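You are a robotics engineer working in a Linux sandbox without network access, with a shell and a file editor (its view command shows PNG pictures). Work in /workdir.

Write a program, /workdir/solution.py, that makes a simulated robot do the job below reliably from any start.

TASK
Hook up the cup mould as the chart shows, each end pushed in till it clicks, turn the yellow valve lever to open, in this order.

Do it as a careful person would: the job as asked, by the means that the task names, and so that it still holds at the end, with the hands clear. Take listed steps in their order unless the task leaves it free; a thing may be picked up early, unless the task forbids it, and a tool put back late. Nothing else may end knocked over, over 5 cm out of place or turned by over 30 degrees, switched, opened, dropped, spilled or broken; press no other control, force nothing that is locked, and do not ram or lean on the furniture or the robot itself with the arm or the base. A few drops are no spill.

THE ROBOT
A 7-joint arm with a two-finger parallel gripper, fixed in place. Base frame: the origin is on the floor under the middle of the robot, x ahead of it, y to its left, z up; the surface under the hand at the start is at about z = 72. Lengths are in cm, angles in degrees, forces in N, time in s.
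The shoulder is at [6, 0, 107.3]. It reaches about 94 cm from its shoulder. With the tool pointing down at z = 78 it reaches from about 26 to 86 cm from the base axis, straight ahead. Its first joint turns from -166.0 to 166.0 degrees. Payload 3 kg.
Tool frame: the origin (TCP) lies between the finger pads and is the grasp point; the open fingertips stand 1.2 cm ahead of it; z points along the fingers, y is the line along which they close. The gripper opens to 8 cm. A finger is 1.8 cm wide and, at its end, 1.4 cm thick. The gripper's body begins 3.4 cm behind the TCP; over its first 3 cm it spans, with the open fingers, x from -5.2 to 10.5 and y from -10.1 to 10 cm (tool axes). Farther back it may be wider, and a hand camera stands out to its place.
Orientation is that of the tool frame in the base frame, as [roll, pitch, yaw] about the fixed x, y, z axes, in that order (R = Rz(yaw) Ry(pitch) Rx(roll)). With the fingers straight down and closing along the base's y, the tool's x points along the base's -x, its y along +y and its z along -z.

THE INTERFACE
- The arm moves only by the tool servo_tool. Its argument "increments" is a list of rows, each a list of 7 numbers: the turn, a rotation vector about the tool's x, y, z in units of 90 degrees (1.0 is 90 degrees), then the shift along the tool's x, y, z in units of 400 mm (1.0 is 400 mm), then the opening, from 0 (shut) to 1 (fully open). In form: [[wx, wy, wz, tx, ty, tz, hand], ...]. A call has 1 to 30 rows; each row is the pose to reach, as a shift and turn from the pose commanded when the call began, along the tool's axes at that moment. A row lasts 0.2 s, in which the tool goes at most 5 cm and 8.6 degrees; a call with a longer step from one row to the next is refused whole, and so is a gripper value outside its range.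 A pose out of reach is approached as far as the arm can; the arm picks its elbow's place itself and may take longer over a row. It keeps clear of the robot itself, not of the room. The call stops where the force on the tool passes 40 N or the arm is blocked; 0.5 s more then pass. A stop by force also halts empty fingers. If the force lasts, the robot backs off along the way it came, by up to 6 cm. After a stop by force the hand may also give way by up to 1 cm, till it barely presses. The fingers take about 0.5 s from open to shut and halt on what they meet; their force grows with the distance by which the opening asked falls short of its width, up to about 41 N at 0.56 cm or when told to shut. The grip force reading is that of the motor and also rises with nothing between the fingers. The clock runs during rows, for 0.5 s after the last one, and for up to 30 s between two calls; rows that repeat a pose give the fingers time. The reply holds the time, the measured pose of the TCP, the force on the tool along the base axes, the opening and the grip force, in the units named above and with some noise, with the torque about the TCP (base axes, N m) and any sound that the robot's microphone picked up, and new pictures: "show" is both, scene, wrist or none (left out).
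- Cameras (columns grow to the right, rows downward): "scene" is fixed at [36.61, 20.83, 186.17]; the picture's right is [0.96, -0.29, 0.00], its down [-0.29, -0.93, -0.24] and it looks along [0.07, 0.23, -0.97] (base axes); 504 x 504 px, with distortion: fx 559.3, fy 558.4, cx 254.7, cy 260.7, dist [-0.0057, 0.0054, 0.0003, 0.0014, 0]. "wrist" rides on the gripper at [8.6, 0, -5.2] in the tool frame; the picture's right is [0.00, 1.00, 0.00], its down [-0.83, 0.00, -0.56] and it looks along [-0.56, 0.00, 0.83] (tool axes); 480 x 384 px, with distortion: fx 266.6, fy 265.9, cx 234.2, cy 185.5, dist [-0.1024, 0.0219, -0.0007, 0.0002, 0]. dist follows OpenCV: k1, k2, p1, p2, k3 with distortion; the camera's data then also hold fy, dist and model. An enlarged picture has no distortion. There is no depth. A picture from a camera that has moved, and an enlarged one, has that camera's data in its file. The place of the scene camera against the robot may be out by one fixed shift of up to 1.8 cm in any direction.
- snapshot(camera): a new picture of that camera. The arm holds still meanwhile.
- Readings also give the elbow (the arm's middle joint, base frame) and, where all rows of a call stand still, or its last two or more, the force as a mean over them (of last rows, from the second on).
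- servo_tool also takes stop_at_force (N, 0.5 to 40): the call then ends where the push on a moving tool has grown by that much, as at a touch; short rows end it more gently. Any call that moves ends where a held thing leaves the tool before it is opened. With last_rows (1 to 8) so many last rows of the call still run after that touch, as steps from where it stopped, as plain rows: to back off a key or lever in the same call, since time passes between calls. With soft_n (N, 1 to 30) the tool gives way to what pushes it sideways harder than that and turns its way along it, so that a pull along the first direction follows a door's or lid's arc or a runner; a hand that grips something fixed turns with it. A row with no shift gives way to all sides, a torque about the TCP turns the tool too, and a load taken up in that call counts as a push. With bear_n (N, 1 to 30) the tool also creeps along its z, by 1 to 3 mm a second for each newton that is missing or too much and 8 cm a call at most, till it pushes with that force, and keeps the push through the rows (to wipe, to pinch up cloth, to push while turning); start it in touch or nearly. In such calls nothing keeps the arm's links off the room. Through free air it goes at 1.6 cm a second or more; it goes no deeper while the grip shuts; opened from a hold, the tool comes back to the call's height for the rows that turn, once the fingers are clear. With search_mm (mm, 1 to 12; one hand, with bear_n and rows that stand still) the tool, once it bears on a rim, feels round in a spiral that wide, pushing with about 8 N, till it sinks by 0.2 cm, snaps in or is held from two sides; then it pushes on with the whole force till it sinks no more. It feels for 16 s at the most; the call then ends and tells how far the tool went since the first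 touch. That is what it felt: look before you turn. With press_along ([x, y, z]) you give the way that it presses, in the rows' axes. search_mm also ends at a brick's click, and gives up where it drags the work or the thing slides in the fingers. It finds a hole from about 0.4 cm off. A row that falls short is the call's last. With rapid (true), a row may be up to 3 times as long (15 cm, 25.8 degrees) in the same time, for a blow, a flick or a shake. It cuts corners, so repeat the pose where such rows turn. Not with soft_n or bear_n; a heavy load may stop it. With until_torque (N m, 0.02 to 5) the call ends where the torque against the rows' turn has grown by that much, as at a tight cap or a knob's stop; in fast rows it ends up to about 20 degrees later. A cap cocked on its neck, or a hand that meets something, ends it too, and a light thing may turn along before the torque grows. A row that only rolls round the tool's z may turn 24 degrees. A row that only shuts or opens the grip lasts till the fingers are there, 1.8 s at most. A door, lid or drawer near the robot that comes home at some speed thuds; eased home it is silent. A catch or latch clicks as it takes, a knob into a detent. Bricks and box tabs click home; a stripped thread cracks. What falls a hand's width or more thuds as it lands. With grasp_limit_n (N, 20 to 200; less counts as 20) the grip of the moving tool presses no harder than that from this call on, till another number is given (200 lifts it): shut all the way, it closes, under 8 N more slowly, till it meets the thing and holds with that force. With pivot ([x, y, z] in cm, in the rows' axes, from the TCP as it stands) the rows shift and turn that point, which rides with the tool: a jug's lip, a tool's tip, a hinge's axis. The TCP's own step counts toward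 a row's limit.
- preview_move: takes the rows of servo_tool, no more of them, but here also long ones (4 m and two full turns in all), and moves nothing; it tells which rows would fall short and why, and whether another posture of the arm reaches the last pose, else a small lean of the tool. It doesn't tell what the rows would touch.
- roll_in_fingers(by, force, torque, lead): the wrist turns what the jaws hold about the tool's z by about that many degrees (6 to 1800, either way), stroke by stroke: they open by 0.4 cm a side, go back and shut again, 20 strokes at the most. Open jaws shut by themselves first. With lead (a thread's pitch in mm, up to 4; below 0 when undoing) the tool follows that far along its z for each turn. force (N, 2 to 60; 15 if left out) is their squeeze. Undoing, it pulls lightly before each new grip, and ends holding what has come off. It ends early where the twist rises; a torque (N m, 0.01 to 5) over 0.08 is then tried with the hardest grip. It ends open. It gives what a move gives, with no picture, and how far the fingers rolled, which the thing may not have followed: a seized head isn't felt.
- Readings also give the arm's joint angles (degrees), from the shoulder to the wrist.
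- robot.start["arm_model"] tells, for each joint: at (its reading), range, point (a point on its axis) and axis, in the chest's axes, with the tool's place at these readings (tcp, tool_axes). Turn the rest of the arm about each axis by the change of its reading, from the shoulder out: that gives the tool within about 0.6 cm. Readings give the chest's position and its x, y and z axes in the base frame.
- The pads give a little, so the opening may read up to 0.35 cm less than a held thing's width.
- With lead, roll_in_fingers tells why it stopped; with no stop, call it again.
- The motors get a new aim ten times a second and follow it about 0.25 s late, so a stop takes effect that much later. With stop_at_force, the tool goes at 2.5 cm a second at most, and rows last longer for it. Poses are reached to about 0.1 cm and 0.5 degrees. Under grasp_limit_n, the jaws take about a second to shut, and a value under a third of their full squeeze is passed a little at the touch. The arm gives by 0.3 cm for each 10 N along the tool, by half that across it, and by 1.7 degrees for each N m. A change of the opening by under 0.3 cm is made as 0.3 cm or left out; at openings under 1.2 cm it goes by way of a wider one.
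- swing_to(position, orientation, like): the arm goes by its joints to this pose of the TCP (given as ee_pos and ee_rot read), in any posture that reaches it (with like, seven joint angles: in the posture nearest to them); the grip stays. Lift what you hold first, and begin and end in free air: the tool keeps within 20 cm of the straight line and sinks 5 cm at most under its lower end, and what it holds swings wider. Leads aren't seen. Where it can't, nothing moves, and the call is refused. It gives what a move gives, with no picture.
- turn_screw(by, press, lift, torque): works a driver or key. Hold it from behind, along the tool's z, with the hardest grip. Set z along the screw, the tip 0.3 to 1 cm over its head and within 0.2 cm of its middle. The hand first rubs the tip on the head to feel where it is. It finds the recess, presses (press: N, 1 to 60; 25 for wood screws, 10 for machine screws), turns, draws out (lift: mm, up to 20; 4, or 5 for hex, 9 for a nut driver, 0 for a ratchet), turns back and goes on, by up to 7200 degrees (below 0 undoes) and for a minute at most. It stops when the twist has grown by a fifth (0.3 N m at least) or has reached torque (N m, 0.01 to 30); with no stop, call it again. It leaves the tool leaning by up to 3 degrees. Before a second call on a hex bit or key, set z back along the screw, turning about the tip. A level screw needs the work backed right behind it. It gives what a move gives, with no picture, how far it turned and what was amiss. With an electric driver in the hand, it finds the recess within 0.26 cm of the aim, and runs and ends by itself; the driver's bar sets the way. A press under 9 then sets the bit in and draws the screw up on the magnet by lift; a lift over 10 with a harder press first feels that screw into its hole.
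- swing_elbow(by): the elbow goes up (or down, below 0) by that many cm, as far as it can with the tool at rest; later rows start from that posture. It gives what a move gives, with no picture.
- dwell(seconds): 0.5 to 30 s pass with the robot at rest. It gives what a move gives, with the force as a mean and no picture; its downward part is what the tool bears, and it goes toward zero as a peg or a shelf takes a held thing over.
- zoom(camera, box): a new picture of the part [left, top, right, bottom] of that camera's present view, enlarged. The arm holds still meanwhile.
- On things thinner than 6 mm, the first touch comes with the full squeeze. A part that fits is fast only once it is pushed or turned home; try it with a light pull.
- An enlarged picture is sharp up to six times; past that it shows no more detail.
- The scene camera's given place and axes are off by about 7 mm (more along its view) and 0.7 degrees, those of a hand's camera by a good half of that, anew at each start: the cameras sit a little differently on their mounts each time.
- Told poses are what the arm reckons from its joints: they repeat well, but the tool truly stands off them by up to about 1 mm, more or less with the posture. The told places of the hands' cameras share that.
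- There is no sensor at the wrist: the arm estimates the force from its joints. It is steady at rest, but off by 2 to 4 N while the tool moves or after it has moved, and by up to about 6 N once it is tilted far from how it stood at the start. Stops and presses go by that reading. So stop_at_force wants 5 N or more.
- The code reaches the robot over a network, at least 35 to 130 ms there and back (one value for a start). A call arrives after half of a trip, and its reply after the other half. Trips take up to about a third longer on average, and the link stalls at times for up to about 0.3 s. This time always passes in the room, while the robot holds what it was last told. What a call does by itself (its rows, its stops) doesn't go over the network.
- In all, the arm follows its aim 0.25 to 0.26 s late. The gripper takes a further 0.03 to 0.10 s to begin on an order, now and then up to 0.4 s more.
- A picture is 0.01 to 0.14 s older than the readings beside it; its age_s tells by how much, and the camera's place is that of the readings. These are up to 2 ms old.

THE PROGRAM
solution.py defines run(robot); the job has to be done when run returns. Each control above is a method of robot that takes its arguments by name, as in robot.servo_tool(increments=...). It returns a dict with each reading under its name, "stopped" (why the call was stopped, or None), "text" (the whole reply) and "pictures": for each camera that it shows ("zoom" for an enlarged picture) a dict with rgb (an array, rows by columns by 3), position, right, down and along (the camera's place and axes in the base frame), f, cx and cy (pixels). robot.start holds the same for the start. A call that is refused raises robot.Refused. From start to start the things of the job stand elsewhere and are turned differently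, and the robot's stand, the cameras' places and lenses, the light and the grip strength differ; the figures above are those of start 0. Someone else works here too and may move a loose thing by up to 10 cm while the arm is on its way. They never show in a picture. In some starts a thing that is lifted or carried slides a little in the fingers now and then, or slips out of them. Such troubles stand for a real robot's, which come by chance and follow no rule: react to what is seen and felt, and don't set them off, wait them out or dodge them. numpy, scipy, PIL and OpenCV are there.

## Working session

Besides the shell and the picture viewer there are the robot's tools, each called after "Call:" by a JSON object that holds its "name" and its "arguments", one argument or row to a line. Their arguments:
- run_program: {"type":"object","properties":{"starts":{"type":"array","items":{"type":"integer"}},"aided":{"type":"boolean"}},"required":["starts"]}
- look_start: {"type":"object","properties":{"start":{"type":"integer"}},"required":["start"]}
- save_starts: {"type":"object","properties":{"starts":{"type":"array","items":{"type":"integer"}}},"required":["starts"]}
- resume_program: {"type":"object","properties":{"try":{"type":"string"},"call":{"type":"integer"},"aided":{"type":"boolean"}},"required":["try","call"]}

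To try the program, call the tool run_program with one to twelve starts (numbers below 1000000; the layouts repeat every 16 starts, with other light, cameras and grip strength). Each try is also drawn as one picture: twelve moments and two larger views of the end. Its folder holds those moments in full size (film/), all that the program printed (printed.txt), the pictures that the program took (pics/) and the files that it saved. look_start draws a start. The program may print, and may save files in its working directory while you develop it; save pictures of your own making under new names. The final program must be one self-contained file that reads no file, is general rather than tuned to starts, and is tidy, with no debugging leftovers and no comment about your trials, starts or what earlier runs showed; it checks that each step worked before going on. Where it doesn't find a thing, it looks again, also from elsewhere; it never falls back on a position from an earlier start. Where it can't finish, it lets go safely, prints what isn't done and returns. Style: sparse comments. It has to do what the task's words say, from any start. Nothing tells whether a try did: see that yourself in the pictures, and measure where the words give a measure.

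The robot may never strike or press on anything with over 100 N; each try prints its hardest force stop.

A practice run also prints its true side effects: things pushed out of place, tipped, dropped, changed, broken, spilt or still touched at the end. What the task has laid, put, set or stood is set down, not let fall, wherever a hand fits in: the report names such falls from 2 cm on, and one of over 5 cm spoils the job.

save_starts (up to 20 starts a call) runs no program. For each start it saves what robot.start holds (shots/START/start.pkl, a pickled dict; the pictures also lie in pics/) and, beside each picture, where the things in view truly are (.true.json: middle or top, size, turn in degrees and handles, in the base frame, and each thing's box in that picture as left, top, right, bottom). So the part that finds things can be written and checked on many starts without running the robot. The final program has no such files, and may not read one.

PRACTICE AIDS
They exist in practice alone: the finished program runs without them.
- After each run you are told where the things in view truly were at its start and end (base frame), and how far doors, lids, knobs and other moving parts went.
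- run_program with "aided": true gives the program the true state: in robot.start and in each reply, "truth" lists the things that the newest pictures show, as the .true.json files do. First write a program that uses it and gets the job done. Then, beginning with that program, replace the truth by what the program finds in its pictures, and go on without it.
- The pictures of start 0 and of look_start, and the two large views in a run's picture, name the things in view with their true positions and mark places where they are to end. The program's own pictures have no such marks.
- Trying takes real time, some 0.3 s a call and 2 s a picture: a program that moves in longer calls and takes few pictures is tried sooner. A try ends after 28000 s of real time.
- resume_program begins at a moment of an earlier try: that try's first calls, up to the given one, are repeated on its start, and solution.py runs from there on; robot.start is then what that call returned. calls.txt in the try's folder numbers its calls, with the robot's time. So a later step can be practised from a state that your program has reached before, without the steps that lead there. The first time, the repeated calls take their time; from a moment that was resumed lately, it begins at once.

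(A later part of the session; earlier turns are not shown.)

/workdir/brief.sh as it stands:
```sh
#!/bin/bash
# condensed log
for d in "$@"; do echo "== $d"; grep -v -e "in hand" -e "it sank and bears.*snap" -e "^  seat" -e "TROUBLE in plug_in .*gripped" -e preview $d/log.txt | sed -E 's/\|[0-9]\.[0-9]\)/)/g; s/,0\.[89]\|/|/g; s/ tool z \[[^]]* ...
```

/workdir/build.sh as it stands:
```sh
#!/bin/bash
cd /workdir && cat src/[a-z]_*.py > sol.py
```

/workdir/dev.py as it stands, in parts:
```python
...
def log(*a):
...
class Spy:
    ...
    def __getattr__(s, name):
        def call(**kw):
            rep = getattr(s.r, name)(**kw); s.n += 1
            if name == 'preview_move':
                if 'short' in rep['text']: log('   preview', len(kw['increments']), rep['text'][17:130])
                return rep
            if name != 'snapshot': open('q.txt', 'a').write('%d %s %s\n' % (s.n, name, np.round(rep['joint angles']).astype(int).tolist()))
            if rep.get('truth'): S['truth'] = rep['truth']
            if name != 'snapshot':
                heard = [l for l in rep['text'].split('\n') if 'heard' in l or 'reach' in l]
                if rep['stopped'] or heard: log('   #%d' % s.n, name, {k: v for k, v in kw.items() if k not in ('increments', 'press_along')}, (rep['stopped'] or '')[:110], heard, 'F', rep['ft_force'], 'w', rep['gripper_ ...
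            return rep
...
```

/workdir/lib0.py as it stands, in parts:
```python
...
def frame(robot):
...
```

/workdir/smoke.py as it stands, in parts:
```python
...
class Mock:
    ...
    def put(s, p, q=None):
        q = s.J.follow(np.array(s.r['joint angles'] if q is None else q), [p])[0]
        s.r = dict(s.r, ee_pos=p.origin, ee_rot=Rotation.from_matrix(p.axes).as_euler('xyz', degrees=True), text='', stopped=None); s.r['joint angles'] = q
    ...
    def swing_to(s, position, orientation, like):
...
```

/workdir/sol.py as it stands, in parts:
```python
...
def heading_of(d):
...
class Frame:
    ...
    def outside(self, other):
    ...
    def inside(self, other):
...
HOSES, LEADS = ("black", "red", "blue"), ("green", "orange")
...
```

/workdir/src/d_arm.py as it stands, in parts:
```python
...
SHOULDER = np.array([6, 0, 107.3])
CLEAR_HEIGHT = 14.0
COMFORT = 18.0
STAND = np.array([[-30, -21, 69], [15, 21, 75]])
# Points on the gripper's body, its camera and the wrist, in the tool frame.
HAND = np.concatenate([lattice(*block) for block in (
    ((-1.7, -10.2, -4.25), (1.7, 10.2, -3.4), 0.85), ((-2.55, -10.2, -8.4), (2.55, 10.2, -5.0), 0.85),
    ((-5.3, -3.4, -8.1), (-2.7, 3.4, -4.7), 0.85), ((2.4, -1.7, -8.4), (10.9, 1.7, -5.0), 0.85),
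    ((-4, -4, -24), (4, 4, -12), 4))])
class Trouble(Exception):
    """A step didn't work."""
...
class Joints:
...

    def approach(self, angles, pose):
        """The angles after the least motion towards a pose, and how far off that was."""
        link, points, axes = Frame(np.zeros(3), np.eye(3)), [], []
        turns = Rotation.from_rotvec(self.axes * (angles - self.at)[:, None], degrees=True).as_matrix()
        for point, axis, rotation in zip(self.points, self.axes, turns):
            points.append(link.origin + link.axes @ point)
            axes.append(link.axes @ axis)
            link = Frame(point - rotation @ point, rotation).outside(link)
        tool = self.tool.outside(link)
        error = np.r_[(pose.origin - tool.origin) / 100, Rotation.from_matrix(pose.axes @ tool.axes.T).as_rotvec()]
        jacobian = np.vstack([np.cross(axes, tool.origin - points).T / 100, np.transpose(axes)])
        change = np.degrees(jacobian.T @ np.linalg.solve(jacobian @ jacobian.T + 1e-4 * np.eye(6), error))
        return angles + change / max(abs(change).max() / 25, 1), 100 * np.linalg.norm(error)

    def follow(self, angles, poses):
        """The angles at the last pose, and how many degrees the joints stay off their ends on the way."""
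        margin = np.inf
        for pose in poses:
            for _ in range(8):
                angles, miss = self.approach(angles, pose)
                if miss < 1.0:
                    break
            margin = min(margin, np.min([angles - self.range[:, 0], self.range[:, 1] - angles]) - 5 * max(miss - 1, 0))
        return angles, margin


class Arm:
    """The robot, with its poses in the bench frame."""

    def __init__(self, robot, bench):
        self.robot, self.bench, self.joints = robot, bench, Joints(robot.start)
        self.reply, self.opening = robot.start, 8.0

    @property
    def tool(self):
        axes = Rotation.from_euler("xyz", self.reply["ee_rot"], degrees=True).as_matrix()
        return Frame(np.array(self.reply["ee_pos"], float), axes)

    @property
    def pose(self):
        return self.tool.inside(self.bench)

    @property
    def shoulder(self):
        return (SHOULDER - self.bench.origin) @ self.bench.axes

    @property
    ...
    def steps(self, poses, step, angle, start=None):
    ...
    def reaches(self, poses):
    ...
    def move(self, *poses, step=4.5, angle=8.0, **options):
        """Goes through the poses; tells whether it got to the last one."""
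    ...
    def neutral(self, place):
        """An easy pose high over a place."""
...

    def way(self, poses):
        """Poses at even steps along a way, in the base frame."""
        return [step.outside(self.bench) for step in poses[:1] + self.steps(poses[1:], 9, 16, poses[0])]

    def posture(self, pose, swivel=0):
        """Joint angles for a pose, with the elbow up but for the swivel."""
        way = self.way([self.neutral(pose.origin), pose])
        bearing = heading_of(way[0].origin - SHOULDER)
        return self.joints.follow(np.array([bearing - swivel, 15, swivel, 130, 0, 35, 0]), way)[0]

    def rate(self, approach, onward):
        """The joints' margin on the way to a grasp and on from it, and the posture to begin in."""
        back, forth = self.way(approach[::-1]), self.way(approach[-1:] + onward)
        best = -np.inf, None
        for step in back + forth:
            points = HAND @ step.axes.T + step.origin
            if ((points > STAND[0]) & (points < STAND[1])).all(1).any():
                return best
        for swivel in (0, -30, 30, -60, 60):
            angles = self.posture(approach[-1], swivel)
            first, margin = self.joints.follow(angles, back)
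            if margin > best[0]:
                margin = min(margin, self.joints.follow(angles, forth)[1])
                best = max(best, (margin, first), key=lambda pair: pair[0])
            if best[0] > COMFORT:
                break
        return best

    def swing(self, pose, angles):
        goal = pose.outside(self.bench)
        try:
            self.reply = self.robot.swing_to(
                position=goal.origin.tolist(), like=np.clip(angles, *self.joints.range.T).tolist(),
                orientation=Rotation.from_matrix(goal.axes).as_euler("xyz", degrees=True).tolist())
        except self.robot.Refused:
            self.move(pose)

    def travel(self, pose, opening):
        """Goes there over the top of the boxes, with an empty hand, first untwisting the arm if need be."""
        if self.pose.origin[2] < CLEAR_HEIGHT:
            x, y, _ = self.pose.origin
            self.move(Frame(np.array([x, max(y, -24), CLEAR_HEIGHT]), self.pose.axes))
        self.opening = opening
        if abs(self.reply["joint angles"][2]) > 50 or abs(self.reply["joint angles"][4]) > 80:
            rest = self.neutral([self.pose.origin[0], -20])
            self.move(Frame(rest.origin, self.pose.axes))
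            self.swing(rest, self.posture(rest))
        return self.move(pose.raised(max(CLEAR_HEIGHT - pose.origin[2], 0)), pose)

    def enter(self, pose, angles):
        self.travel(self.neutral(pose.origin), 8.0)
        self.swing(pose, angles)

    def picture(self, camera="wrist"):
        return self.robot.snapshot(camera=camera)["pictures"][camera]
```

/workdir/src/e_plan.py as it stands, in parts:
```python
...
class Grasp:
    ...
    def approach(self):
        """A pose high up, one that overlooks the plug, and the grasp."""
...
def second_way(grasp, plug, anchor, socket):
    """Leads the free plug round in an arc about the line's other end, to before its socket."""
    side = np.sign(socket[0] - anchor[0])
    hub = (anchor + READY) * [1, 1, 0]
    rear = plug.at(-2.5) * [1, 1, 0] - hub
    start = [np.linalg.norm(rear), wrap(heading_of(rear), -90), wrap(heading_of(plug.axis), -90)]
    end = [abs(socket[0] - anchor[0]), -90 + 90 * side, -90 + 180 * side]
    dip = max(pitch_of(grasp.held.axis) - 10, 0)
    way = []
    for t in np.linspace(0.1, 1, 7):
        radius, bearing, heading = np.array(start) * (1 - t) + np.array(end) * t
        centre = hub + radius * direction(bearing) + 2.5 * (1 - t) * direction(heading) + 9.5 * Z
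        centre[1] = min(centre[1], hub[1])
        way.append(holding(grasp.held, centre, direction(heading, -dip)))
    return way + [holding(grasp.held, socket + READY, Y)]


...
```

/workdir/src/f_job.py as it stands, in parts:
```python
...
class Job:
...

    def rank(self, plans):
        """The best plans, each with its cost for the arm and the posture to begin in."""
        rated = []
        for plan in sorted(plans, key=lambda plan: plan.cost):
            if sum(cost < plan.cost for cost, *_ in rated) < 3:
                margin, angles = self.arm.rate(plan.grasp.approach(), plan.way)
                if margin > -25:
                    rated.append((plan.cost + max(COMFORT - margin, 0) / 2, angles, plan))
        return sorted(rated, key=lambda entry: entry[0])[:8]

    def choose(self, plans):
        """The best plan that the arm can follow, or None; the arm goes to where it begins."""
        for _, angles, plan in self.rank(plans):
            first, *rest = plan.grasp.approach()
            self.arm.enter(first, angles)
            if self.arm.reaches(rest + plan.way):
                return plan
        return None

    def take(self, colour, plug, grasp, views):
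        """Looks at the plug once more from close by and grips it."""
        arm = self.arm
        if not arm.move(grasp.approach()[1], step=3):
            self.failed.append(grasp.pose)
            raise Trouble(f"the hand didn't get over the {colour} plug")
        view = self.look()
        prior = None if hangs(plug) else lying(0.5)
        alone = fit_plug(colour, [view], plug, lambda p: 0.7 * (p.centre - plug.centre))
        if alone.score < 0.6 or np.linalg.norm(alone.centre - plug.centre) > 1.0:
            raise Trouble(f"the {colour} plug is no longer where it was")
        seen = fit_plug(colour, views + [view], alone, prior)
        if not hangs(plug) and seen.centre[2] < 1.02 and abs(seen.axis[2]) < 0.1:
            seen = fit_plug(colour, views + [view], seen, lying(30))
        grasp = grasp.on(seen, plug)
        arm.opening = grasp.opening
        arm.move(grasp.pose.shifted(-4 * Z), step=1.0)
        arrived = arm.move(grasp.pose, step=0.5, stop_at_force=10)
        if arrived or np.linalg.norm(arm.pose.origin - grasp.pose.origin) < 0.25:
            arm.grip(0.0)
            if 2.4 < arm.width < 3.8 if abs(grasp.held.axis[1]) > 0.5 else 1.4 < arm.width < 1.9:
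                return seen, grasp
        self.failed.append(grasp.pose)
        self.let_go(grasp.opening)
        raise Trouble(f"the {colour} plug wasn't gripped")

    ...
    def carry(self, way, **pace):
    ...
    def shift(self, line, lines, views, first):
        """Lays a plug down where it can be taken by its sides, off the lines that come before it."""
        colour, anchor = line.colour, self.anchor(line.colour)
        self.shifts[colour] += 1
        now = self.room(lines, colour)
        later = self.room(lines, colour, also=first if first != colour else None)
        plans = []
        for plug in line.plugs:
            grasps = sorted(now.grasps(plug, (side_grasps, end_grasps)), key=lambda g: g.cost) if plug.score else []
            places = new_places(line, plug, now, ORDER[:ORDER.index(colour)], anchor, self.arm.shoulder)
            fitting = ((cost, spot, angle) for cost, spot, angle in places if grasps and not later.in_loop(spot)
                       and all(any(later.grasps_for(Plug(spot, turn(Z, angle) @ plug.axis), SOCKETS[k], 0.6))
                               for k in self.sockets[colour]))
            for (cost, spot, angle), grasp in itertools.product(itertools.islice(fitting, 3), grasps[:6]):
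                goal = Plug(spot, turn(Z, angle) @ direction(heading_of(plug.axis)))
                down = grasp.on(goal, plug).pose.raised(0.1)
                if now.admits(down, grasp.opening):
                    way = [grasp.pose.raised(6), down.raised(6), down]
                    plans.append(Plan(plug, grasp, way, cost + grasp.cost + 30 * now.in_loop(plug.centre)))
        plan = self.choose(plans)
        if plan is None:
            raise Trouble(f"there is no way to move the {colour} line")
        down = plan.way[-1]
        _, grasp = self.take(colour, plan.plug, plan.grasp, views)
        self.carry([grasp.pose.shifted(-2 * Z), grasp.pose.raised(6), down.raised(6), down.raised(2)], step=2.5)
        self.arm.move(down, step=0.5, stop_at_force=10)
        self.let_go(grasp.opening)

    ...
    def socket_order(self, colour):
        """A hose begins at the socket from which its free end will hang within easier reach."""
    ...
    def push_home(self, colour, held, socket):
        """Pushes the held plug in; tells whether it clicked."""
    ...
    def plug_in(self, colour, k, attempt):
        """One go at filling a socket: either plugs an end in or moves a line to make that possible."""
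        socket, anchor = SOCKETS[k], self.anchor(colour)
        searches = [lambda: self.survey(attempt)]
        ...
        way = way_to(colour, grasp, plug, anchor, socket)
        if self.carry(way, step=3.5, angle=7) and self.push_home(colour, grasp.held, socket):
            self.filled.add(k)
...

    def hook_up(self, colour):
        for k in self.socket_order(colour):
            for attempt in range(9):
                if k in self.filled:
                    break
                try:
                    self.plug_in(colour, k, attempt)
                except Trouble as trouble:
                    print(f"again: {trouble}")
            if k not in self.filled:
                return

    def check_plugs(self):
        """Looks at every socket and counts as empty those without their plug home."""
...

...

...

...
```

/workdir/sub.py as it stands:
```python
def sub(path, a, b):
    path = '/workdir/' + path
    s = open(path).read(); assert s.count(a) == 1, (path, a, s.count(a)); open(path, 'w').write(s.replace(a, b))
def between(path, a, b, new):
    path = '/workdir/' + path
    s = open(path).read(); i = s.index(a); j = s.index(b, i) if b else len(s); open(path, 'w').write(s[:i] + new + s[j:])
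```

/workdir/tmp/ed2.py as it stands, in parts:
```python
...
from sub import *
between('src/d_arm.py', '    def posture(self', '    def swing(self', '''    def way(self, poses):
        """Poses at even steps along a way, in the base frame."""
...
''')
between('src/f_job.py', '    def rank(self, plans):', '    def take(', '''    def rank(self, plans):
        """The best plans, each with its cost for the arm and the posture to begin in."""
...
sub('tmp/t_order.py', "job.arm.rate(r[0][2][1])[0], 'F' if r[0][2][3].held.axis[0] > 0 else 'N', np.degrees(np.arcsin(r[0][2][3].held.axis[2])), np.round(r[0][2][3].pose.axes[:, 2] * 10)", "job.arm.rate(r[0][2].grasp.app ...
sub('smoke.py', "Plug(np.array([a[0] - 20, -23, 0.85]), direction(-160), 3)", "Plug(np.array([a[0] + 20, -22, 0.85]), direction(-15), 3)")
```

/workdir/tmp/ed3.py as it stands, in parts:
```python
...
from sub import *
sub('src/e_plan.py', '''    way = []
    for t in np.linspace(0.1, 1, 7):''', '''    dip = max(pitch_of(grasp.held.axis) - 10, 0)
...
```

```bash
cd /workdir && W=200 ./brief.sh runs/026_start8 | grep -v -e "TROUBLE in plug_in" | awk '!s[substr($0,1,28)]++' | grep -v "^#[0-9]* t[0-9]* hanging red" | sed -n '8,48p'; echo; W=200 ./brief.sh runs/026_start3 | grep -v -e "TROUBLE in plug_in" | awk '!s[substr($0,1,28)]++'| sed -n '3,44p'; grep preview runs/026_start8/log.txt | head -9 | cut -c1-160; grep preview runs/026_start3/log.txt | head -4 | cut -c1-160
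```

```text
 chose cost 4.9 margin 25 q [45, 5, 23, 140, 22, 36, -104]
 #43 took black [ -4.31 -17.82 0.85] h-163 p-8 s0.72 ERR mm [-1 0 0] deg 3 held [-0.98 0. 0.21] w 1.57 q [65, 32, 6, 136, 3, 12, -84]
 #48 push black 28.5 True off [-0.07 0.11 0.01]
#56 t102 hanging black (29,-30,-1.7|-88) [ 28.8 -29.71 -1.73] h-88 p-32 s3.93ERR mm [0 0 1] deg 1
 chose cost 1.3 margin 12 q [18, -11, 17, 162, -37, 22, -150]
 #70 took black [ 28.79 -29.71 -1.72] h-88 p-32 s0.93 ERR mm [-2 0 0] deg 3 held [-0.93 0. 0.37] w 1.66 q [2, 30, 19, 150, -125, 26, -76]
 #75 push black 19.5 True off [-0.04 -0.02 -0.03]
#84 t164 survey red (9,-15|-18) (-24,-8|170); blue (-8,-14|-173) (25,-8|12); green (56,-19|-10) (27,-15|172); orange (38,-19|-177) (73,-15|6)
 chose cost 5.2 margin 24 q [65, 30, 18, 106, -2, 38, -44]
 #92 took red [-23.95 -7.53 0.85] h171 p-0 s0.96 ERR mm [-1 -1 1] deg 2 held [-0.98 0. 0.21] w 1.57 q [69, 51, 14, 100, -5, 22, -45]
 #97 push red 24.0 True off [-0.06 -0. 0.06]
 chose None q [92, -20, -71, 171, -17, -6, -199]
 TROUBLE in shift there is no way to move the red line
 chose None q [138, -18, -126, 141, -135, -24, -94]
 chose None q [5, 5, 12, 143, -132, -23, -80]
 chose None q [92, -21, -72, 171, -17, -6, -199]
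 chose None q [92, -21, -71, 171, -16, -6, -200]
#492 t1103 survey blue (-8,-14|-173) (25,-8|13); green (56,-19|-11) (27,-15|172); orange (38,-19|-177) (73,-15|7)
 chose None q [49, 2, 23, 129, 5, 58, 25]
 chose cost 0.2 margin 31 q [93, 6, -18, 143, -15, 18, 36]
 #500 took blue [ -7.61 -14.04 0.85] h-172 p-0 s0.96 ERR mm [-1 -2 0] deg 3 held [0. 1. 0.] w 2.69 q [86, 35, -12, 135, -13, -3, 37]
 shifted blue for blue to [ -8.58 -15.95 6.41]
#511 t1130 survey blue (-9,-15|-170) (23,-9|12); green (55,-19|-9) (27,-15|174); orange (73,-15|6) (38,-19|-177)
 chose cost 3.0 margin 33 q [46, 11, 25, 133, 15, 34, -86]
 #519 took blue [ -8.99 -14.53 0.85] h-171 p-0 s0.88 ERR mm [ 0 -1 1] deg 2 held [-0.98 0. 0.21] w 1.57 q [55, 37, 17, 128, 5, 12, -80]
 #524 push blue -1.0 True off [-0.07 -0.03 0.07]
#532 t1174 hanging blue (-1,-33,-6.9|-90) [ -0.73 -33.15 -6.91] h-90 p-53 s2.35ERR mm [ 0 -1 1] deg 0
 chose None q [68, -6, 4, 159, 8, 14, 12]
#568 t1242 hanging blue (-1,-33,-6.9|-90) [ -0.7 -33.13 -6.92] h-90 p-53 s2.08ERR mm [ 0 -1 1] deg 0
 chose cost 2.5 margin 2 q [103, -6, -33, 156, -23, 20, 45]
 #580 took blue [ -0.74 -33.15 -6.93] h-90 p-53 s1.00 ERR mm [ 0 -1 0] deg 2 held [0.74 0. 0.67] w 1.6 q [112, 51, -29, 154, -26, -33, 73]
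 #585 push blue 15.0 True off [-0.08 -0.04 -0.01]
#596 t1298 survey green (56,-19|-10) (27,-15|172); orange (38,-19|-177) (73,-15|7)
 chose None q [24, 15, -21, 112, -1, 61, -40]
 chose cost 1.9 margin 31 q [-16, 9, 19, 140, 10, 18, -42]
 #604 took green [ 55.44 -19.16 0.85] h-10 p-0 s0.99 ERR mm [-1 0 1] deg 1 held [-0. -1. -0.] w 2.69 q [-14, 37, 16, 131, 4, 1, -42]
 shifted green for green to [ 62.72 -13.95 6.45]
#615 t1326 survey green (63,-12|2) (35,-15|-172); orange (73,-15|6) (38,-19,0.7|-177)
 chose cost 2.7 margin 34 q [-3, 9, 24, 134, 9, 45, -129]
 #623 took green [ 34.59 -15.2 0.85] h-171 p-0 s0.95 ERR mm [-1 1 0] deg 3 held [-0.98 0. 0.21] w 1.57 q [3, 34, 18, 132, -1, 22, -124]
 #628 push green 38.0 True off [-0.05 -0.06 -0.03]

#17 t29 survey black (10,-4|162) (35,-12|-17); red (-9,-9|170) (24,-13|-2); blue (19,-19|3) (-13,-20|-178); green (52,-10|-5) (24,-7|175); orange (61,-10|19) (28,-21|-161)
 chose None q [44, 12, 39, 119, -2, 60, 39]
 chose cost 4.8 margin 19 q [20, 1, 18, 150, -24, 17, 31]
 #25 took black [ 35.37 -11.62 0.85] h-15 p0 s0.68 ERR mm [0 0 1] deg 3 held [-0. -1. -0.] w 2.71 q [37, 33, -9, 134, -70, -5, 71]
 shifted black for black to [ 49.24 -20.79 6.45]
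#38 t65 survey black (25,-10|160) (50,-19|-21); red (-9,-9|170) (24,-13|-2); blue (19,-19|3) (-13,-20|-178); green (24,-7|176) (52,-10|-6); orange (29,-21|-162) (61,-10|20)
 chose cost 4.8 margin 18 q [28, 2, -6, 144, -16, 35, 101]
 #46 took black [ 49.99 -19.4 0.75] h-21 p-6 s0.70 ERR mm [0 0 0] deg 3 held [-0.98 0. 0.21] w 1.58 q [24, 30, -6, 140, -18, 11, 102]
 #51 push black 19.5 True off [-0.01 -0.13 -0.1 ]
#59 t109 hanging black (20,-30,-2.0|-89) [ 19.5 -29.64 -2.03] h-89 p-37 s3.71ERR mm [0 1 1] deg 2
 chose cost 2.5 margin 13 q [-8, -16, 69, 151, 25, 43, -6]
 #71 took black [ 19.53 -29.64 -2.04] h-89 p-37 s0.88 ERR mm [0 1 1] deg 2 held [0.74 0. 0.67] w 1.58 q [-64, -38, 144, 150, 85, 25, -46]
 #73 servo_tool {} ['out of reach, approached as far as the arm can: row 8 (row 8: joint 3, 7 at its end (1 is at the shoulder); short by 1.0 cm and 8.0 degrees)'] F [-2.0, -2.2, -1.4] w 1.62 q [-114,
#86 t166 hanging black (20,-30,-2.0|-84) [ 19.87 -29.53 -2. ] h-84 p-35 s3.28ERR mm [0 1 1] deg 1
 chose cost 1.8 margin 12 q [2, -15, 59, 155, 23, 35, -10]
 #98 took black [ 19.86 -29.53 -2.01] h-83 p-35 s0.86 ERR mm [0 1 1] deg 1 held [0.81 0. 0.59] w 1.62 q [33, 32, 11, 149, -89, 6, 80]
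 #103 push black 28.5 True off [ 0.02 -0.24 -0. ]
#114 t223 survey red (-9,-10|170) (24,-13|-1); blue (19,-19|3) (-13,-20|-178); green (52,-10|-5) (24,-7|176); orange (61,-10|18) (28,-21|-161)
 chose None q [60, 11, 23, 118, 2, 60, 36]
 chose cost 0.4 margin 48 q [103, 22, -20, 119, -8, 31, 57]
 #122 took red [-9.35 -9.53 0.85] h171 p-0 s0.98 ERR mm [1 0 2] deg 1 held [0. 1. 0.] w 2.71 q [98, 44, -15, 112, -6, 15, 57]
 shifted red for red to [-11.92 -10.96 6.43]
#133 t252 survey red (-12,-9|171) (21,-14|-4); blue (19,-19|2) (-13,-20|-178); green (52,-10|-5) (24,-7,1.0|179); orange (61,-10|19) (29,-21|-162)
 chose cost 3.1 margin 36 q [64, 25, 18, 113, 1, 35, -47]
 #141 took red [-12.04 -9.42 0.85] h171 p-0 s0.92 ERR mm [-1 0 2] deg 2 held [-0.98 0. 0.21] w 1.58 q [67, 48, 15, 106, -4, 19, -46]
 #146 push red 5.0 True off [-0.01 0.07 -0.01]
#154 t296 hanging red (5,-33,-8.0|-90) [ 5.2 -33.22 -8.02] h-90 p-58 s2.76ERR mm [0 2 2] deg 0
 chose cost 2.5 margin 2 q [119, -3, -45, 153, -33, 18, 59]
 #166 took red [ 5.18 -33.24 -8.05] h-90 p-57 s1.00 ERR mm [0 2 2] deg 0 held [0.74 0. 0.67] w 1.62 q [124, 55, -31, 150, -22, -31, 81]
 #171 push red 24.0 True off [ 0.01 -0.26 -0.18]
#182 t358 survey blue (19,-19|2) (-13,-20|-178); green (52,-10|-4) (24,-7|176); orange (61,-10|19) (29,-21|-161)
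 chose cost 3.1 margin 42 q [63, 16, 25, 128, 7, 29, -56]
 #190 took blue [-13.18 -19.69 0.85] h-178 p-0 s0.88 ERR mm [1 0 1] deg 0 held [-0.98 0. 0.21] w 1.58 q [74, 41, 14, 121, 0, 12, -53]
 #195 push blue -1.0 True off [ 0.03 -0.13 -0.05]
#203 t402 hanging blue (-1,-33,-7.0|-91) [ -1. -33.07 -7.03] h-91 p-54 s3.10ERR mm [0 2 1] deg 1
 chose None q [150, 22, -57, 130, -18, 47, 83]
 TROUBLE in shift there is no way to move the blue line
#239 t472 hanging blue (-1,-33,-7.1|-91) [ -1. -33.09 -7.06] h-91 p-54 s2.52ERR mm [0 2 1] deg 1
 chose None q [150, 22, -58, 131, -18, 46, 83]
#275 t541 hanging blue (-1,-33,-7.1|-91) [ -1. -33.04 -7.09] h-91 p-55 s2.70ERR mm [0 2 0] deg 1
 chose None q [134, 4, -53, 147, -48, 16, 82]
#311 t610 hanging blue (-1,-33,-7.0|-91) [ -1.02 -33.05 -7.01] h-91 p-54 s2.84ERR mm [0 2 1] deg 1
   preview 20  row 18, 19, 20 (row 18: joint 7 at its end (1 is at the shoulder); short by 0.4 cm and 106.0 degrees; another po
   preview 22  row 3, 4, 5 (row 3: the arm would meet the robot's body; short by 0.5 cm and 0.0 degrees; another posture of the
   preview 22  row 4, 5 (row 4: the arm would meet the robot's body; short by 6.5 cm and 0.0 degrees; another posture of the ar
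   preview 22  row 3, 4, 5 (row 3: the arm would meet the robot's body; short by 0.7 cm and 0.0 degrees; another posture of the
   preview 23  row 8, 9, 10, 11, 12, 13, 20, 21, 22, 23 (row 8: the arm would meet the robot's body; short by 1.2 cm and 4.0 de
   preview 23  row 8, 9, 10, 11, 12, 13, 14, 20, 21, 22, 23 (row 8: the arm would meet the robot's body; short by 1.1 cm and 4.
   preview 24  row 9, 10, 11, 12, 13, 14, 21, 22, 23, 24 (row 9: the arm would meet the robot's body; short by 1.7 cm and 7.0 d
   preview 23  row 8, 20, 21, 22, 23 (row 8: the arm would meet the robot's body; short by 4.4 cm and 11.0 degrees; another pos
   preview 22  row 1, 2, 3, 4, 5, 6, 7, 8, 9, 10, 11, 12, 13, 20, 21, 22 (row 1: the arm would meet the robot's body; short by 
   preview 21  row 18, 19 (row 18: joint 7 at its end (1 is at the shoulder); short by 0.1 cm and 10.0 degrees; another posture
   preview 21  row 19, 20 (row 19: joint 7 at its end (1 is at the shoulder); short by 0.0 cm and 10.0 degrees; another posture
   preview 22  row 19, 20 (row 19: joint 7 at its end (1 is at the shoulder); short by 0.1 cm and 16.0 degrees; another posture
   preview 22  row 19, 20, 21 (row 19: joint 7 at its end (1 is at the shoulder); short by 0.1 cm and 28.0 degrees; another pos
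```

```bash
cd /workdir && cp -r src src_v1 && cat > tmp/ed4.py <<'EOF'
import sys; sys.path.insert(0,'/workdir')
from sub import *
between('src/d_arm.py', '    def approach(self, angles, pose):', 'class Arm:', '''    def approach(self, angles, pose):
        """The angles after a step towards a pose and away from the joints' ends, and how far off the pose was."""
        link, points, axes = Frame(np.zeros(3), np.eye(3)), [], []
        turns = Rotation.from_rotvec(self.axes * (angles - self.at)[:, None], degrees=True).as_matrix()
        for point, axis, rotation in zip(self.points, self.axes, turns):
            points.append(link.origin + link.axes @ point)
            axes.append(link.axes @ axis)
            link = Frame(point - rotation @ point, rotation).outside(link)
        tool = self.tool.outside(link)
        error = np.r_[(pose.origin - tool.origin) / 100, Rotation.from_matrix(pose.axes @ tool.axes.T).as_rotvec()]
        jacobian = np.vstack([np.cross(axes, tool.origin - points).T / 100, np.transpose(axes)])
        change = np.degrees(jacobian.T @ np.linalg.solve(jacobian @ jacobian.T + 1e-4 * np.eye(6), error))
        change /= max(abs(change).max() / 25, 1)
        idle = np.linalg.svd(jacobian)[2][-1]
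        low, high = np.exp([self.range[:, 0] - angles - change, angles + change - self.range[:, 1]] / SOFTNESS)
        slide = idle @ ((low - high) / SOFTNESS) / (idle ** 2 @ ((low + high) / SOFTNESS ** 2) + 1e-5)
        return angles + change + np.clip(slide, -4, 4) * idle, 100 * np.linalg.norm(error)

    def follow(self, angles, poses):
        """The angles at each pose, and how many degrees the joints stay off their ends on the way."""
        path, margin = [], np.inf
        for pose in poses:
            for count in range(10):
                angles, miss = self.approach(angles, pose)
                if count and miss < 1.0:
                    break
            path.append(angles)
            margin = min(margin, np.min([angles - self.range[:, 0], self.range[:, 1] - angles]) - 5 * max(miss - 1, 0))
        return path, margin


''')
sub('src/d_arm.py', 'COMFORT = 18.0\n', 'COMFORT = 18.0\nSOFTNESS = np.array([15, 15, 30, 15, 15, 12, 15])\n')
between('src/d_arm.py', '    def way(self, poses):', '    def travel(self', '''    def way(self, poses):
        """Poses at even steps along a way, in the base frame."""
        return [step.outside(self.bench) for step in poses[:1] + self.steps(poses[1:], 6, 14, poses[0])]

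    def posture(self, pose, swivel=0):
        """Joint angles for a pose, sought from a posture with this swivel of the elbow."""
        way = self.way([self.neutral(pose.origin), pose])
        bearing = heading_of(way[0].origin - SHOULDER)
        return self.joints.follow(np.array([bearing - swivel, 15, swivel, 130, 0, 35, 0]), way)[0][-1]

    def rate(self, approach, onward):
        """The joints' margin on the way to a grasp and on from it, and poses with angles that lead there."""
        back, forth = self.way(approach[::-1]), self.way(approach[-1:] + onward)
        best = -np.inf, None
        for step in back + forth:
            points = HAND @ step.axes.T + step.origin
            if ((points > STAND[0]) & (points < STAND[1])).all(1).any():
                return best
        for swivel in (0, -45, 45):
            angles = self.posture(approach[-1], swivel)
            path, margin = self.joints.follow(angles, back)
            if margin > best[0]:
                margin = min(margin, self.joints.follow(path[0], forth)[1])
                best = max(best, (margin, list(zip(back, path))[:1:-1]), key=lambda pair: pair[0])
            if best[0] > COMFORT:
                break
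        return best

    def swing(self, goal, angles):
        """Goes by the joints to a pose in the base frame; tells whether it got there."""
        try:
            self.reply = self.robot.swing_to(
                position=goal.origin.tolist(), like=np.clip(angles, *self.joints.range.T).tolist(),
                orientation=Rotation.from_matrix(goal.axes).as_euler("xyz", degrees=True).tolist())
        except self.robot.Refused:
            return self.move(goal.inside(self.bench))
        return not self.reply["stopped"]

    def glide(self, path):
        """Follows poses with their joint angles, in swings short enough to stay on the way."""
        for (pose, angles), after in itertools.zip_longest(path, path[1:]):
            if after is None or abs(after[1] - self.angles).max() > 22 or np.linalg.norm(after[0].origin - self.tool.origin) > 13:
                if not self.swing(pose, angles):
                    return False
        return True

    def steer(self, poses):
        """Goes through the poses with the joints kept off their ends."""
        way = self.way([self.pose] + poses)
        return self.glide(list(zip(way, self.joints.follow(self.angles, way)[0]))[1:])

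''')
sub('src/d_arm.py', '''    @property
    def width(self):''', '''    @property
    def angles(self):
        return np.array(self.reply["joint angles"], float)

    @property
    def width(self):''')
sub('src/d_arm.py', '''        if abs(self.reply["joint angles"][2]) > 50 or abs(self.reply["joint angles"][4]) > 80:''', '''        if abs(self.angles[2]) > 50 or abs(self.angles[4]) > 80:''')
sub('src/d_arm.py', "self.swing(rest, self.posture(rest))", "self.swing(rest.outside(self.bench), self.posture(rest))")
between('src/d_arm.py', '    def enter(self', '    def picture', '''    def enter(self, path):
        self.travel(self.neutral(path[0][0].inside(self.bench).origin), 8.0)
        return self.swing(*path[0]) and self.glide(path[1:])

''')
between('src/f_job.py', '    def rank(self, plans):', '    def take(', '''    def rank(self, plans):
        """The best plans, each with its cost for the arm and the path to over its grasp."""
        rated = []
        for plan in sorted(plans, key=lambda plan: plan.cost):
            if sum(cost < plan.cost for cost, *_ in rated) < 3:
                margin, path = self.arm.rate(plan.grasp.approach(), plan.way)
                if margin > 0:
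                    rated.append((plan.cost + max(COMFORT - margin, 0) / 2, path, plan))
        return sorted(rated, key=lambda entry: entry[0])[:8]

    def choose(self, plans):
        """The best plan whose grasp is in reach, or None; the hand goes to over that grasp."""
        for _, path, plan in self.rank(plans):
            if self.arm.enter(path) and self.arm.reaches([plan.grasp.pose]):
                return plan
            self.failed.append(plan.grasp.pose)
        return None

''')
sub('src/f_job.py', '''        if not arm.move(grasp.approach()[1], step=3):
            self.failed.append(grasp.pose)
            raise Trouble(f"the hand didn't get over the {colour} plug")
''', '')
sub('src/f_job.py', "if self.carry(way, step=3.5, angle=7) and self.push_home(", "if self.carry(way[:1]) and self.arm.steer(way[1:]) and self.push_home(")
sub('src/e_plan.py', "start = [np.linalg.norm(rear), ", "start = [min(np.linalg.norm(rear), 21), ")
sub('dev.py', '''            rep = getattr(s.r, name)(**kw); s.n += 1
''', '''            try: rep = getattr(s.r, name)(**kw); s.n += 1
            except s.Refused as e:
                s.n += 1; log('   #%d REFUSED' % s.n, name, str(e)[:200], np.round(kw.get('like', [])).tolist()); raise
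''')
sub('dev.py', '''open('q.txt', 'a').write('%d %s %s\\n' % (s.n, name, np.round(rep['joint angles']).astype(int).tolist()))''', '''open('q.txt', 'a').write('%d t%.1f %s %s %s %s\\n' % (s.n, rep['clock'], name, np.round(rep['joint angles']).astype(int).tolist(), np.round(np.subtract(kw['like'], rep['joint angles'])).astype(int).tolist() if 'like' in kw else '', rep['ee_pos']))''')
sub('smoke.py', "q = s.J.follow(np.array(s.r['joint angles'] if q is None else q), [p])[0]", "q = s.J.follow(np.array(s.r['joint angles'] if q is None else q), [p])[0][-1]")
EOF
python tmp/ed4.py && ./build.sh && python tmp/t_order.py 8 3 2 5
```

```text
layout 8 [ 19. -61.  35.]
   black  L: 8/15 c3.3 m15 F lean36 z[0, -1, -10]          R: 8/14 c3.8 m14 N lean30 z[-2, 0, -10]
   red    L: 0/45                                          R: 7/33 c7.6 m7 N lean30 z[3, 4, -9]
   blue   L: 7/41 c4.5 m15 F lean36 z[3, 3, -9]            R: 0/34 
   green  L: 4/27 c0.0 m21 F lean22 z[-1, 5, -9]           R: 3/14 c5.8 m10 N lean30 z[-1, 4, -9]
   orange L: 8/46 c3.2 m18 F lean12 z[-6, 7, -4]           R: 0/12 
   16.5s
layout 3 [ 29. -61.  35.]
   black  L: 7/15 c2.9 m16 F lean36 z[0, -1, -10]          R: 8/14 c5.6 m8 N lean22 z[2, 2, -10]
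   red    L: 8/45 c4.2 m17 F lean36 z[4, 3, -9]            R: 0/34 
   blue   L: 8/41 c2.8 m17 F lean36 z[1, 3, -9]            R: 2/34 c4.6 m14 N lean36 z[1, 3, -9]
   green  L: 8/21 c2.3 m13 F lean22 z[-1, 5, -9]           R: 0/18 
   orange L: 8/40 c4.3 m12 F lean22 z[-4, 7, -6]           R: 0/20 
   15.7s
layout 2 [ 29. -66.  35.]
   black  L: 6/15 c1.0 m18 F lean30 z[0, 0, -10]           R: 8/14 c1.6 m16 N lean22 z[2, 2, -10]
   red    L: 8/45 c3.1 m21 F lean36 z[3, 3, -9]            R: 8/34 c2.7 m18 N lean22 z[6, 4, -7]
   blue   L: 8/41 c1.7 m18 F lean30 z[2, 4, -9]            R: 4/34 c0.7 m21 N lean22 z[2, 5, -8]
   green  L: 4/21 c0.0 m20 F lean22 z[-1, 5, -9]           R: 4/18 c6.5 m6 N lean22 z[2, 5, -9]
   orange L: 6/40 c1.3 m19 F lean22 z[-4, 7, -6]           R: 1/20 c5.2 m25 N lean12 z[9, 3, -3]
   14.1s
layout 5 [ 14. -66.  35.]
   black  L: 5/15 c0.7 m18 F lean22 z[-2, 2, -10]          R: 8/14 c0.7 m19 N lean22 z[2, 2, -10]
   red    L: 8/45 c3.1 m16 F lean22 z[-5, 5, -7]           R: 3/30 c6.4 m13 N lean30 z[6, 3, -8]
   blue   L: 8/41 c2.7 m19 F lean22 z[-6, 4, -7]           R: 8/34 c2.7 m15 N lean22 z[3, 5, -8]
   green  L: 4/27 c0.0 m30 F lean22 z[-1, 5, -9]           R: 6/13 c1.7 m26 N lean30 z[-1, 4, -9]
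   orange L: 4/46 c0.0 m23 F lean22 z[-1, 8, -6]           R: 0/12 
   16.5s
```

```bash
cd /workdir && python - <<'EOF'
import sys; sys.path.insert(0,'/workdir')
from sub import *
between('src/f_job.py', '    def hook_up(self', '    def check_plugs', '''    def hook_up(self, colour):
        for k in self.socket_order(colour):
            troubles = 0
            while k not in self.filled:
                try:
                    self.plug_in(colour, k, troubles)
                except Trouble as trouble:
                    troubles += 1
                    if troubles == 6:
                        raise
                    print(f"trying again: {trouble}")

''')
sub('src/f_job.py', '''        self.shifts[colour] += 1
''', '''        self.shifts[colour] += 1
        if self.shifts[colour] > 6 or anchor is not None and colour in HOSES:
            raise Trouble(f"the {colour} plug can't be taken")
''')
EOF
./build.sh && python smoke.py runs/021_start8/071_survey.pkl red 2>&1 | tail -8
```

```text
 chose cost 5.2 margin 24 q [77, 41, 6, 104, 7, 28, -51]
 #14 took red [-24. -7.63 0.84] h171 p-2 s1.00 held [-0.98 0. 0.21] w 1.58 q [80, 50, 4, 99, 10, 24, -53]
 chose cost 2.3 margin 7 q [39, 27, 4, 164, -152, 41, -14]
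 #48 took red [ 24. -33.3 -8. ] h-90 p-58 s1.00 held [-0.87 0. 0.5 ] w 1.58 q [31, 40, 6, 154, -157, 45, -17]
time 5.2
```

Call:
{"name": "run_program", "arguments": {
  "starts": [8,3],
  "aided": true
}}

```text
start 8: the program ran to its end; ended at 606 s after 406 calls; force stops 0; side effects: none; picture: runs/027_start8/film.png
truly, at the start (base frame, cm): red hose middle [30.6, 47.3, 72.9]; red coupling middle [24.2, 62.8, 72.8], turned 89.0 degrees; red coupling middle [35.2, 31.1, 72.9], turned -76.0 degrees; blue hose middle [33.6, 42.1, 72.5]; blue coupling middle [20.5, 51.8, 72.8], turned -79.0 degrees; blue coupling middle [47.1, 33.0, 72.8], turned -135.0 degrees; black hose middle [37.3, 32.6, 73.4]; black coupling middle [24.4, 35.6, 72.9], turned -102.0 degrees; black coupling middle [49.6, 27.8, 72.9], turned -113.0 degrees; green lead middle [52.9, 14.9, 72.5]; green plug middle [44.1, 26.1, 72.8], turned -26.0 degrees; green plug middle [61.4, 3.5, 72.8], turned -54.0 degrees; orange lead middle [62.8, 4.8, 72.4]; orange plug middle [49.4, 15.7, 72.8], turned 41.0 degrees; orange plug middle [76.2, -6.1, 72.8], turned 75.0 degrees; yellow valve lever middle [37.3, 54.7, 82.1], turned to 0.0 degrees (shut 0.0, open 90.0)
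truly, at the end (base frame, cm): red hose middle [37.2, 37.1, 77.9]; red coupling middle [49.4, 36.0, 78.0], turned -41.0 degrees; red coupling middle [36.0, 49.4, 78.0], turned -47.0 degrees; blue hose middle [31.7, 42.2, 78.0]; blue coupling middle [31.7, 53.7, 78.0], turned 121.0 degrees; blue coupling middle [43.0, 42.4, 78.0], turned 133.0 degrees; black hose middle [44.3, 30.9, 77.7]; black coupling middle [46.2, 39.2, 78.0], turned 134.0 degrees; black coupling middle [52.6, 32.8, 78.0], turned -44.0 degrees; green lead middle [59.4, 14.6, 74.7]; green plug middle [59.3, 26.1, 78.0], turned -81.0 degrees; green plug middle [68.6, 5.0, 72.8], turned -121.0 degrees; orange lead middle [62.8, 4.8, 72.4]; orange plug middle [49.4, 15.7, 72.8], turned 23.0 degrees; orange plug middle [76.2, -6.1, 72.8], turned 77.0 degrees; yellow valve lever middle [37.3, 54.7, 82.1], turned to 0.0 degrees (shut 0.0, open 90.0)
truly, parts that move: yellow valve lever turns from 0 (shut) to 90 (open) degrees: 0 at the start, 0 to 0 on the way, 0 at the end
trying again: there is no way to move the green line
trying again: the green plug can't be taken
trying again: the green plug can't be taken
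trying again: the green plug can't be taken
trying again: the green plug can't be taken
stopped: the green plug can't be taken
not hooked up: green, orange
the valve isn't open

start 3: the program ran to its end; ended at 771 s after 494 calls; force stops 0; side effects: none; picture: runs/027_start3/film.png
truly, at the start (base frame, cm): red hose middle [25.3, 49.8, 72.5]; red coupling middle [15.3, 63.3, 72.8], turned -164.0 degrees; red coupling middle [36.1, 36.9, 72.8], turned -137.0 degrees; blue hose middle [17.2, 47.6, 72.5]; blue coupling middle [5.4, 58.7, 72.8], turned -154.0 degrees; blue coupling middle [29.1, 36.4, 72.8], turned -89.0 degrees; black hose middle [38.9, 41.7, 72.6]; black coupling middle [32.4, 53.2, 72.8], turned -128.0 degrees; black coupling middle [45.5, 30.1, 72.8], turned 110.0 degrees; green lead middle [49.6, 30.3, 72.5]; green plug middle [40.6, 41.3, 72.8], turned 18.0 degrees; green plug middle [58.7, 19.4, 72.8], turned 60.0 degrees; orange lead middle [49.6, 20.8, 72.4]; orange plug middle [34.1, 28.5, 72.8], turned 60.0 degrees; orange plug middle [65.0, 13.0, 72.8], turned 70.0 degrees; yellow valve lever middle [30.3, 61.8, 82.1], turned to 0.0 degrees (shut 0.0, open 90.0)
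truly, at the end (base frame, cm): red hose middle [30.1, 44.2, 77.5]; red coupling middle [28.9, 56.5, 78.0], turned 139.0 degrees; red coupling middle [42.3, 43.1, 78.0], turned 134.0 degrees; blue hose middle [24.6, 49.2, 77.8]; blue coupling middle [24.7, 60.7, 78.0], turned 119.0 degrees; blue coupling middle [36.0, 49.4, 78.0], turned 134.0 degrees; black hose middle [37.3, 38.0, 77.2]; black coupling middle [45.5, 39.9, 77.9], turned -130.0 degrees; black coupling middle [39.1, 46.3, 78.0], turned 160.0 degrees; green lead middle [50.5, 24.2, 76.8]; green plug middle [59.3, 26.1, 78.0], turned -45.0 degrees; green plug middle [52.2, 33.1, 78.0], turned -151.0 degrees; orange lead middle [50.7, 23.9, 77.3]; orange plug middle [49.1, 36.4, 78.0], turned -76.0 degrees; orange plug middle [63.5, 21.9, 78.0], turned -44.0 degrees; yellow valve lever middle [30.3, 65.0, 82.1], turned to 90.0 degrees (shut 0.0, open 90.0)
truly, parts that move: yellow valve lever turns from 0 (shut) to 90 (open) degrees: 0 at the start, 0 to 90 on the way, 90 at the end
all hooked up and the valve is open
```

```bash
cd /workdir && W=190 ./brief.sh runs/027_start8 | grep -v -e "TROUBLE in plug_in" | sed -n '2,60p' | sed -E 's/ERR mm//; s/held \[[^]]*\]//' | awk 'NR>22 || /REFUSED|servo|swing|push|took/'; grep -c REFUSED runs/027_start*/log.txt; sed -n '20,44p' runs/027_start8/q.txt
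```

```text
 #26 took black [ 6.66 -22.62 0.91] h-147 p-8 s0.79  [0 0 0] deg 3  w 1.57 q [79, 27, -10, 147, 48, 11, -145]
 #42 push black 19.5 True off [-0.06 -0.03 0. ]
 #60 took black [ 19.95 -29.73 -1.73] h-87 p-31 s0.93  [-1 -1 0] deg 3  w 1.6 q [-22, 42, 43, 151, -92, 30, 59]
 #77 push black 28.5 True off [-0.09 0.01 -0.03]
 #96 took red [-12.74 -3.66 0.85] h161 p-0 s0.93  [ 0 -2 0] deg 1  w 1.57 q [72, 46, 2, 107, 20, 19, -62]
 #109 push red 24.0 True off [-0.04 -0.03 0.02]
 #124 REFUSED swing_to it found no way there; nothing moved [34.0, 28.0, 7.0, 164.0, -155.0, 44.0, -16.0]
 #125 servo_tool {} ["out of reach, approached as far as the arm can: row 2 (row 2: the arm would meet the robot's body; short by 0.5 cm and 0.0 degrees)"] F [1.3, 1.5, -1.4] w 8.0 q [29, 27
 #135 REFUSED swing_to it found no way there; nothing moved [99.0, -70.0, -142.0, 158.0, -155.0, 26.0, -135.0]
 #141 took red [ 24.09 -32.75 -8.03] h-90 p-59 s1.00  [-1 1 2] deg 1  w 1.63 q [112, -78, -145, 148, -161, 28, -123]
 #164 push red 5.0 True off [-0.11 -0.07 0.17]
 #183 took blue [ -7.6 -14.05 0.85] h-171 p-0 s0.87  [0 0 0] deg 1  w 1.57 q [74, 36, 1, 126, 37, 17, -105]
 #200 push blue -1.0 True off [-0.06 0.03 0.02]
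#208 t316 hanging blue (-0,-33,-6.9|-90) [ -0.5 -33.13 -6.93] h-90 p-53 s2.50 [ 0 -1 1] deg 2
 chose cost 3.1 margin 15 q [139, 36, -38, 159, -8, -3, 82]
 #219 took blue [ -0.48 -33.13 -6.92] h-89 p-53 s1.00  [ 0 -1 0] deg 1  w 1.7 q [129, 50, -31, 153, -8, -10, 82]
 #238 push blue 15.0 True off [-0.1 0. 0.01]
#249 t380 survey green (56,-19|-10) (27,-15|172); orange (38,-19|-177) (73,-16|7)
 chose None q [22, 15, -18, 113, -2, 61, -39]
 chose cost 1.9 margin 34 q [12, 24, -5, 135, 46, 9, -71]
 #258 took green [ 55.43 -19.18 0.85] h-10 p-0 s1.00  [-1 -1 1] deg 1  w 2.69 q [5, 36, 4, 127, 52, 7, -78]
 shifted green for green to [ 62.7 -13.98 6.39]
#269 t408 survey green (63,-13|2) (35,-15|-172); orange (38,-19|-176) (73,-15|6)
 chose cost 2.7 margin 35 q [22, 22, 0, 134, 19, 31, -138]
 #277 took green [ 34.56 -15.34 0.85] h-172 p-0 s0.92  [-1 1 -1] deg 3  w 1.57 q [20, 32, 4, 132, 22, 24, -140]
 #288 push green 38.0 True off [-0.03 -0.06 -0.03]
#299 t453 survey green (57,-9|40); orange (73,-15|7) (38,-19|-176)
 chose None q [37, 2, 36, 130, 4, 58, 25]
 chose None q [37, 2, 36, 130, 4, 58, 25]
 TROUBLE in shift there is no way to move the green line
#305 t460 survey green (57,-9|41); orange (73,-15|6) (38,-19|-177)
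 chose None q [2, 19, 0, 105, -8, 64, -39]
 chose cost 2.4 margin 53 q [6, 37, -1, 107, 27, 37, -102]
 #313 took green [57.01 -9.02 0.85] h41 p-0 s1.00  [-1 0 1] deg 1  w 2.69 q [6, 45, 1, 104, 28, 31, -104]
 shifted green for green to [ 61.75 -11.96 6.39]
#324 t489 survey green (59,-12|25); orange (73,-16|6) (38,-19|-177)
 chose None q [58, -2, 9, 134, 5, 58, 19]
 chose cost 1.4 margin 53 q [10, 35, -7, 112, 35, 33, -96]
 #332 took green [ 58.77 -11.8 0.85] h25 p-0 s0.98  [-1 -1 0] deg 0  w 2.69 q [9, 43, -4, 108, 38, 27, -97]
 shifted green for green to [ 61.78 -11.95 6.44]
#343 t518 survey green (59,-12|24); orange (73,-15|6) (38,-19,0.7|-177)
 chose None q [63, -2, 5, 134, 5, 58, 19]
 chose cost 1.3 margin 54 q [9, 35, -7, 111, 35, 33, -95]
 #351 took green [ 59.04 -11.72 0.85] h24 p-0 s0.98  [-1 -1 0] deg 3  w 2.69 q [9, 44, -4, 108, 38, 27, -96]
 shifted green for green to [ 60.65 -13.9 6.48]
#362 t547 survey green (59,-13|18); orange (73,-16|6) (38,-19|-177)
 chose None q [63, -2, 5, 133, 5, 58, 19]
 chose cost 0.9 margin 54 q [10, 34, -8, 113, 37, 33, -91]
runs/027_start3/log.txt:6
runs/027_start8/log.txt:2
30 t46.4 swing_to [78, -18, -17, 152, -2, 46, -105] [2, 0, -2, 0, -1, 0, 1] [24.85, 35.42, 97.77]
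31 t47.7 swing_to [62, -22, -3, 148, 2, 54, -98] [1, 0, -1, 0, 0, 0, 0] [26.29, 35.15, 103.16]
32 t48.9 swing_to [48, -21, 7, 148, 6, 50, -80] [0, 0, 0, 0, 0, 0, 0] [29.33, 34.69, 102.96]
33 t50.1 swing_to [40, -20, 12, 148, 7, 47, -60] [0, 0, 0, 0, 0, 0, 0] [32.39, 34.19, 102.75]
34 t51.4 swing_to [35, -18, 14, 147, 7, 43, -38] [1, 0, -1, 0, 0, 0, 0] [35.41, 33.69, 102.54]
35 t52.4 swing_to [32, -17, 15, 147, 7, 41, -28] [2, 0, -2, 0, -1, 0, 1] [36.97, 33.41, 102.51]
36 t53.4 swing_to [33, -16, 13, 146, 6, 39, -17] [1, 0, 0, 0, 0, 0, 1] [38.4, 33.18, 102.43]
37 t54.7 swing_to [29, -1, 15, 150, 2, 19, -3] [7, 0, -7, 0, -1, 0, 1] [39.9, 32.92, 91.95]
38 t56.1 swing_to [33, 20, 8, 143, -18, 5, 13] [0, 0, 0, 0, -1, 0, 0] [42.03, 35.03, 81.2]
39 t57.1 swing_to [30, 28, 10, 135, -29, 6, 22] [0, 0, 0, 0, -1, 0, 1] [44.15, 37.15, 78.62]
41 t58.2 servo_tool [30, 28, 10, 135, -29, 6, 21]  [44.12, 37.17, 78.76]
42 t63.1 servo_tool [28, 30, 13, 130, -26, 13, 18]  [45.72, 38.84, 78.71]
43 t64.5 servo_tool [28, 30, 13, 130, -26, 13, 18]  [45.72, 38.86, 78.59]
44 t65.8 servo_tool [24, 24, 18, 132, -22, 16, 16]  [45.27, 38.43, 82.62]
45 t66.8 servo_tool [21, 19, 22, 133, -18, 20, 12]  [45.35, 38.41, 85.95]
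46 t70.4 servo_tool [24, 8, 23, 157, -4, 33, 71]  [27.15, 24.41, 80.07]
48 t71.6 servo_tool [24, 3, 24, 150, 0, 46, 68]  [30.44, 27.71, 85.98]
49 t76.2 servo_tool [20, 9, 18, 157, -9, 33, -64]  [31.46, 20.19, 80.06]
51 t79.7 servo_tool [20, 3, 20, 149, -4, 46, -67]  [34.59, 23.37, 86.0]
52 t82.9 servo_tool [20, -16, 24, 157, 10, 38, -7]  [34.29, 26.57, 93.99]
53 t86.1 swing_to [-59, 42, 98, 151, -52, 57, 34] [0, 1, 0, 0, -1, 1, 1] [34.22, 26.58, 90.95]
54 t87.5 swing_to [-47, 27, 77, 159, -57, 33, 35] [-1, 2, 0, 0, -2, 2, 1] [31.0, 23.41, 82.01]
55 t88.7 swing_to [-34, 30, 59, 158, -73, 29, 46] [1, -1, -1, 0, 2, -1, -1] [29.38, 21.84, 77.43]
58 t90.5 servo_tool [-28, 35, 52, 156, -79, 30, 50]  [29.26, 21.58, 75.01]
59 t93.0 servo_tool [-22, 42, 43, 151, -92, 30, 59]  [29.14, 21.51, 70.95]
```

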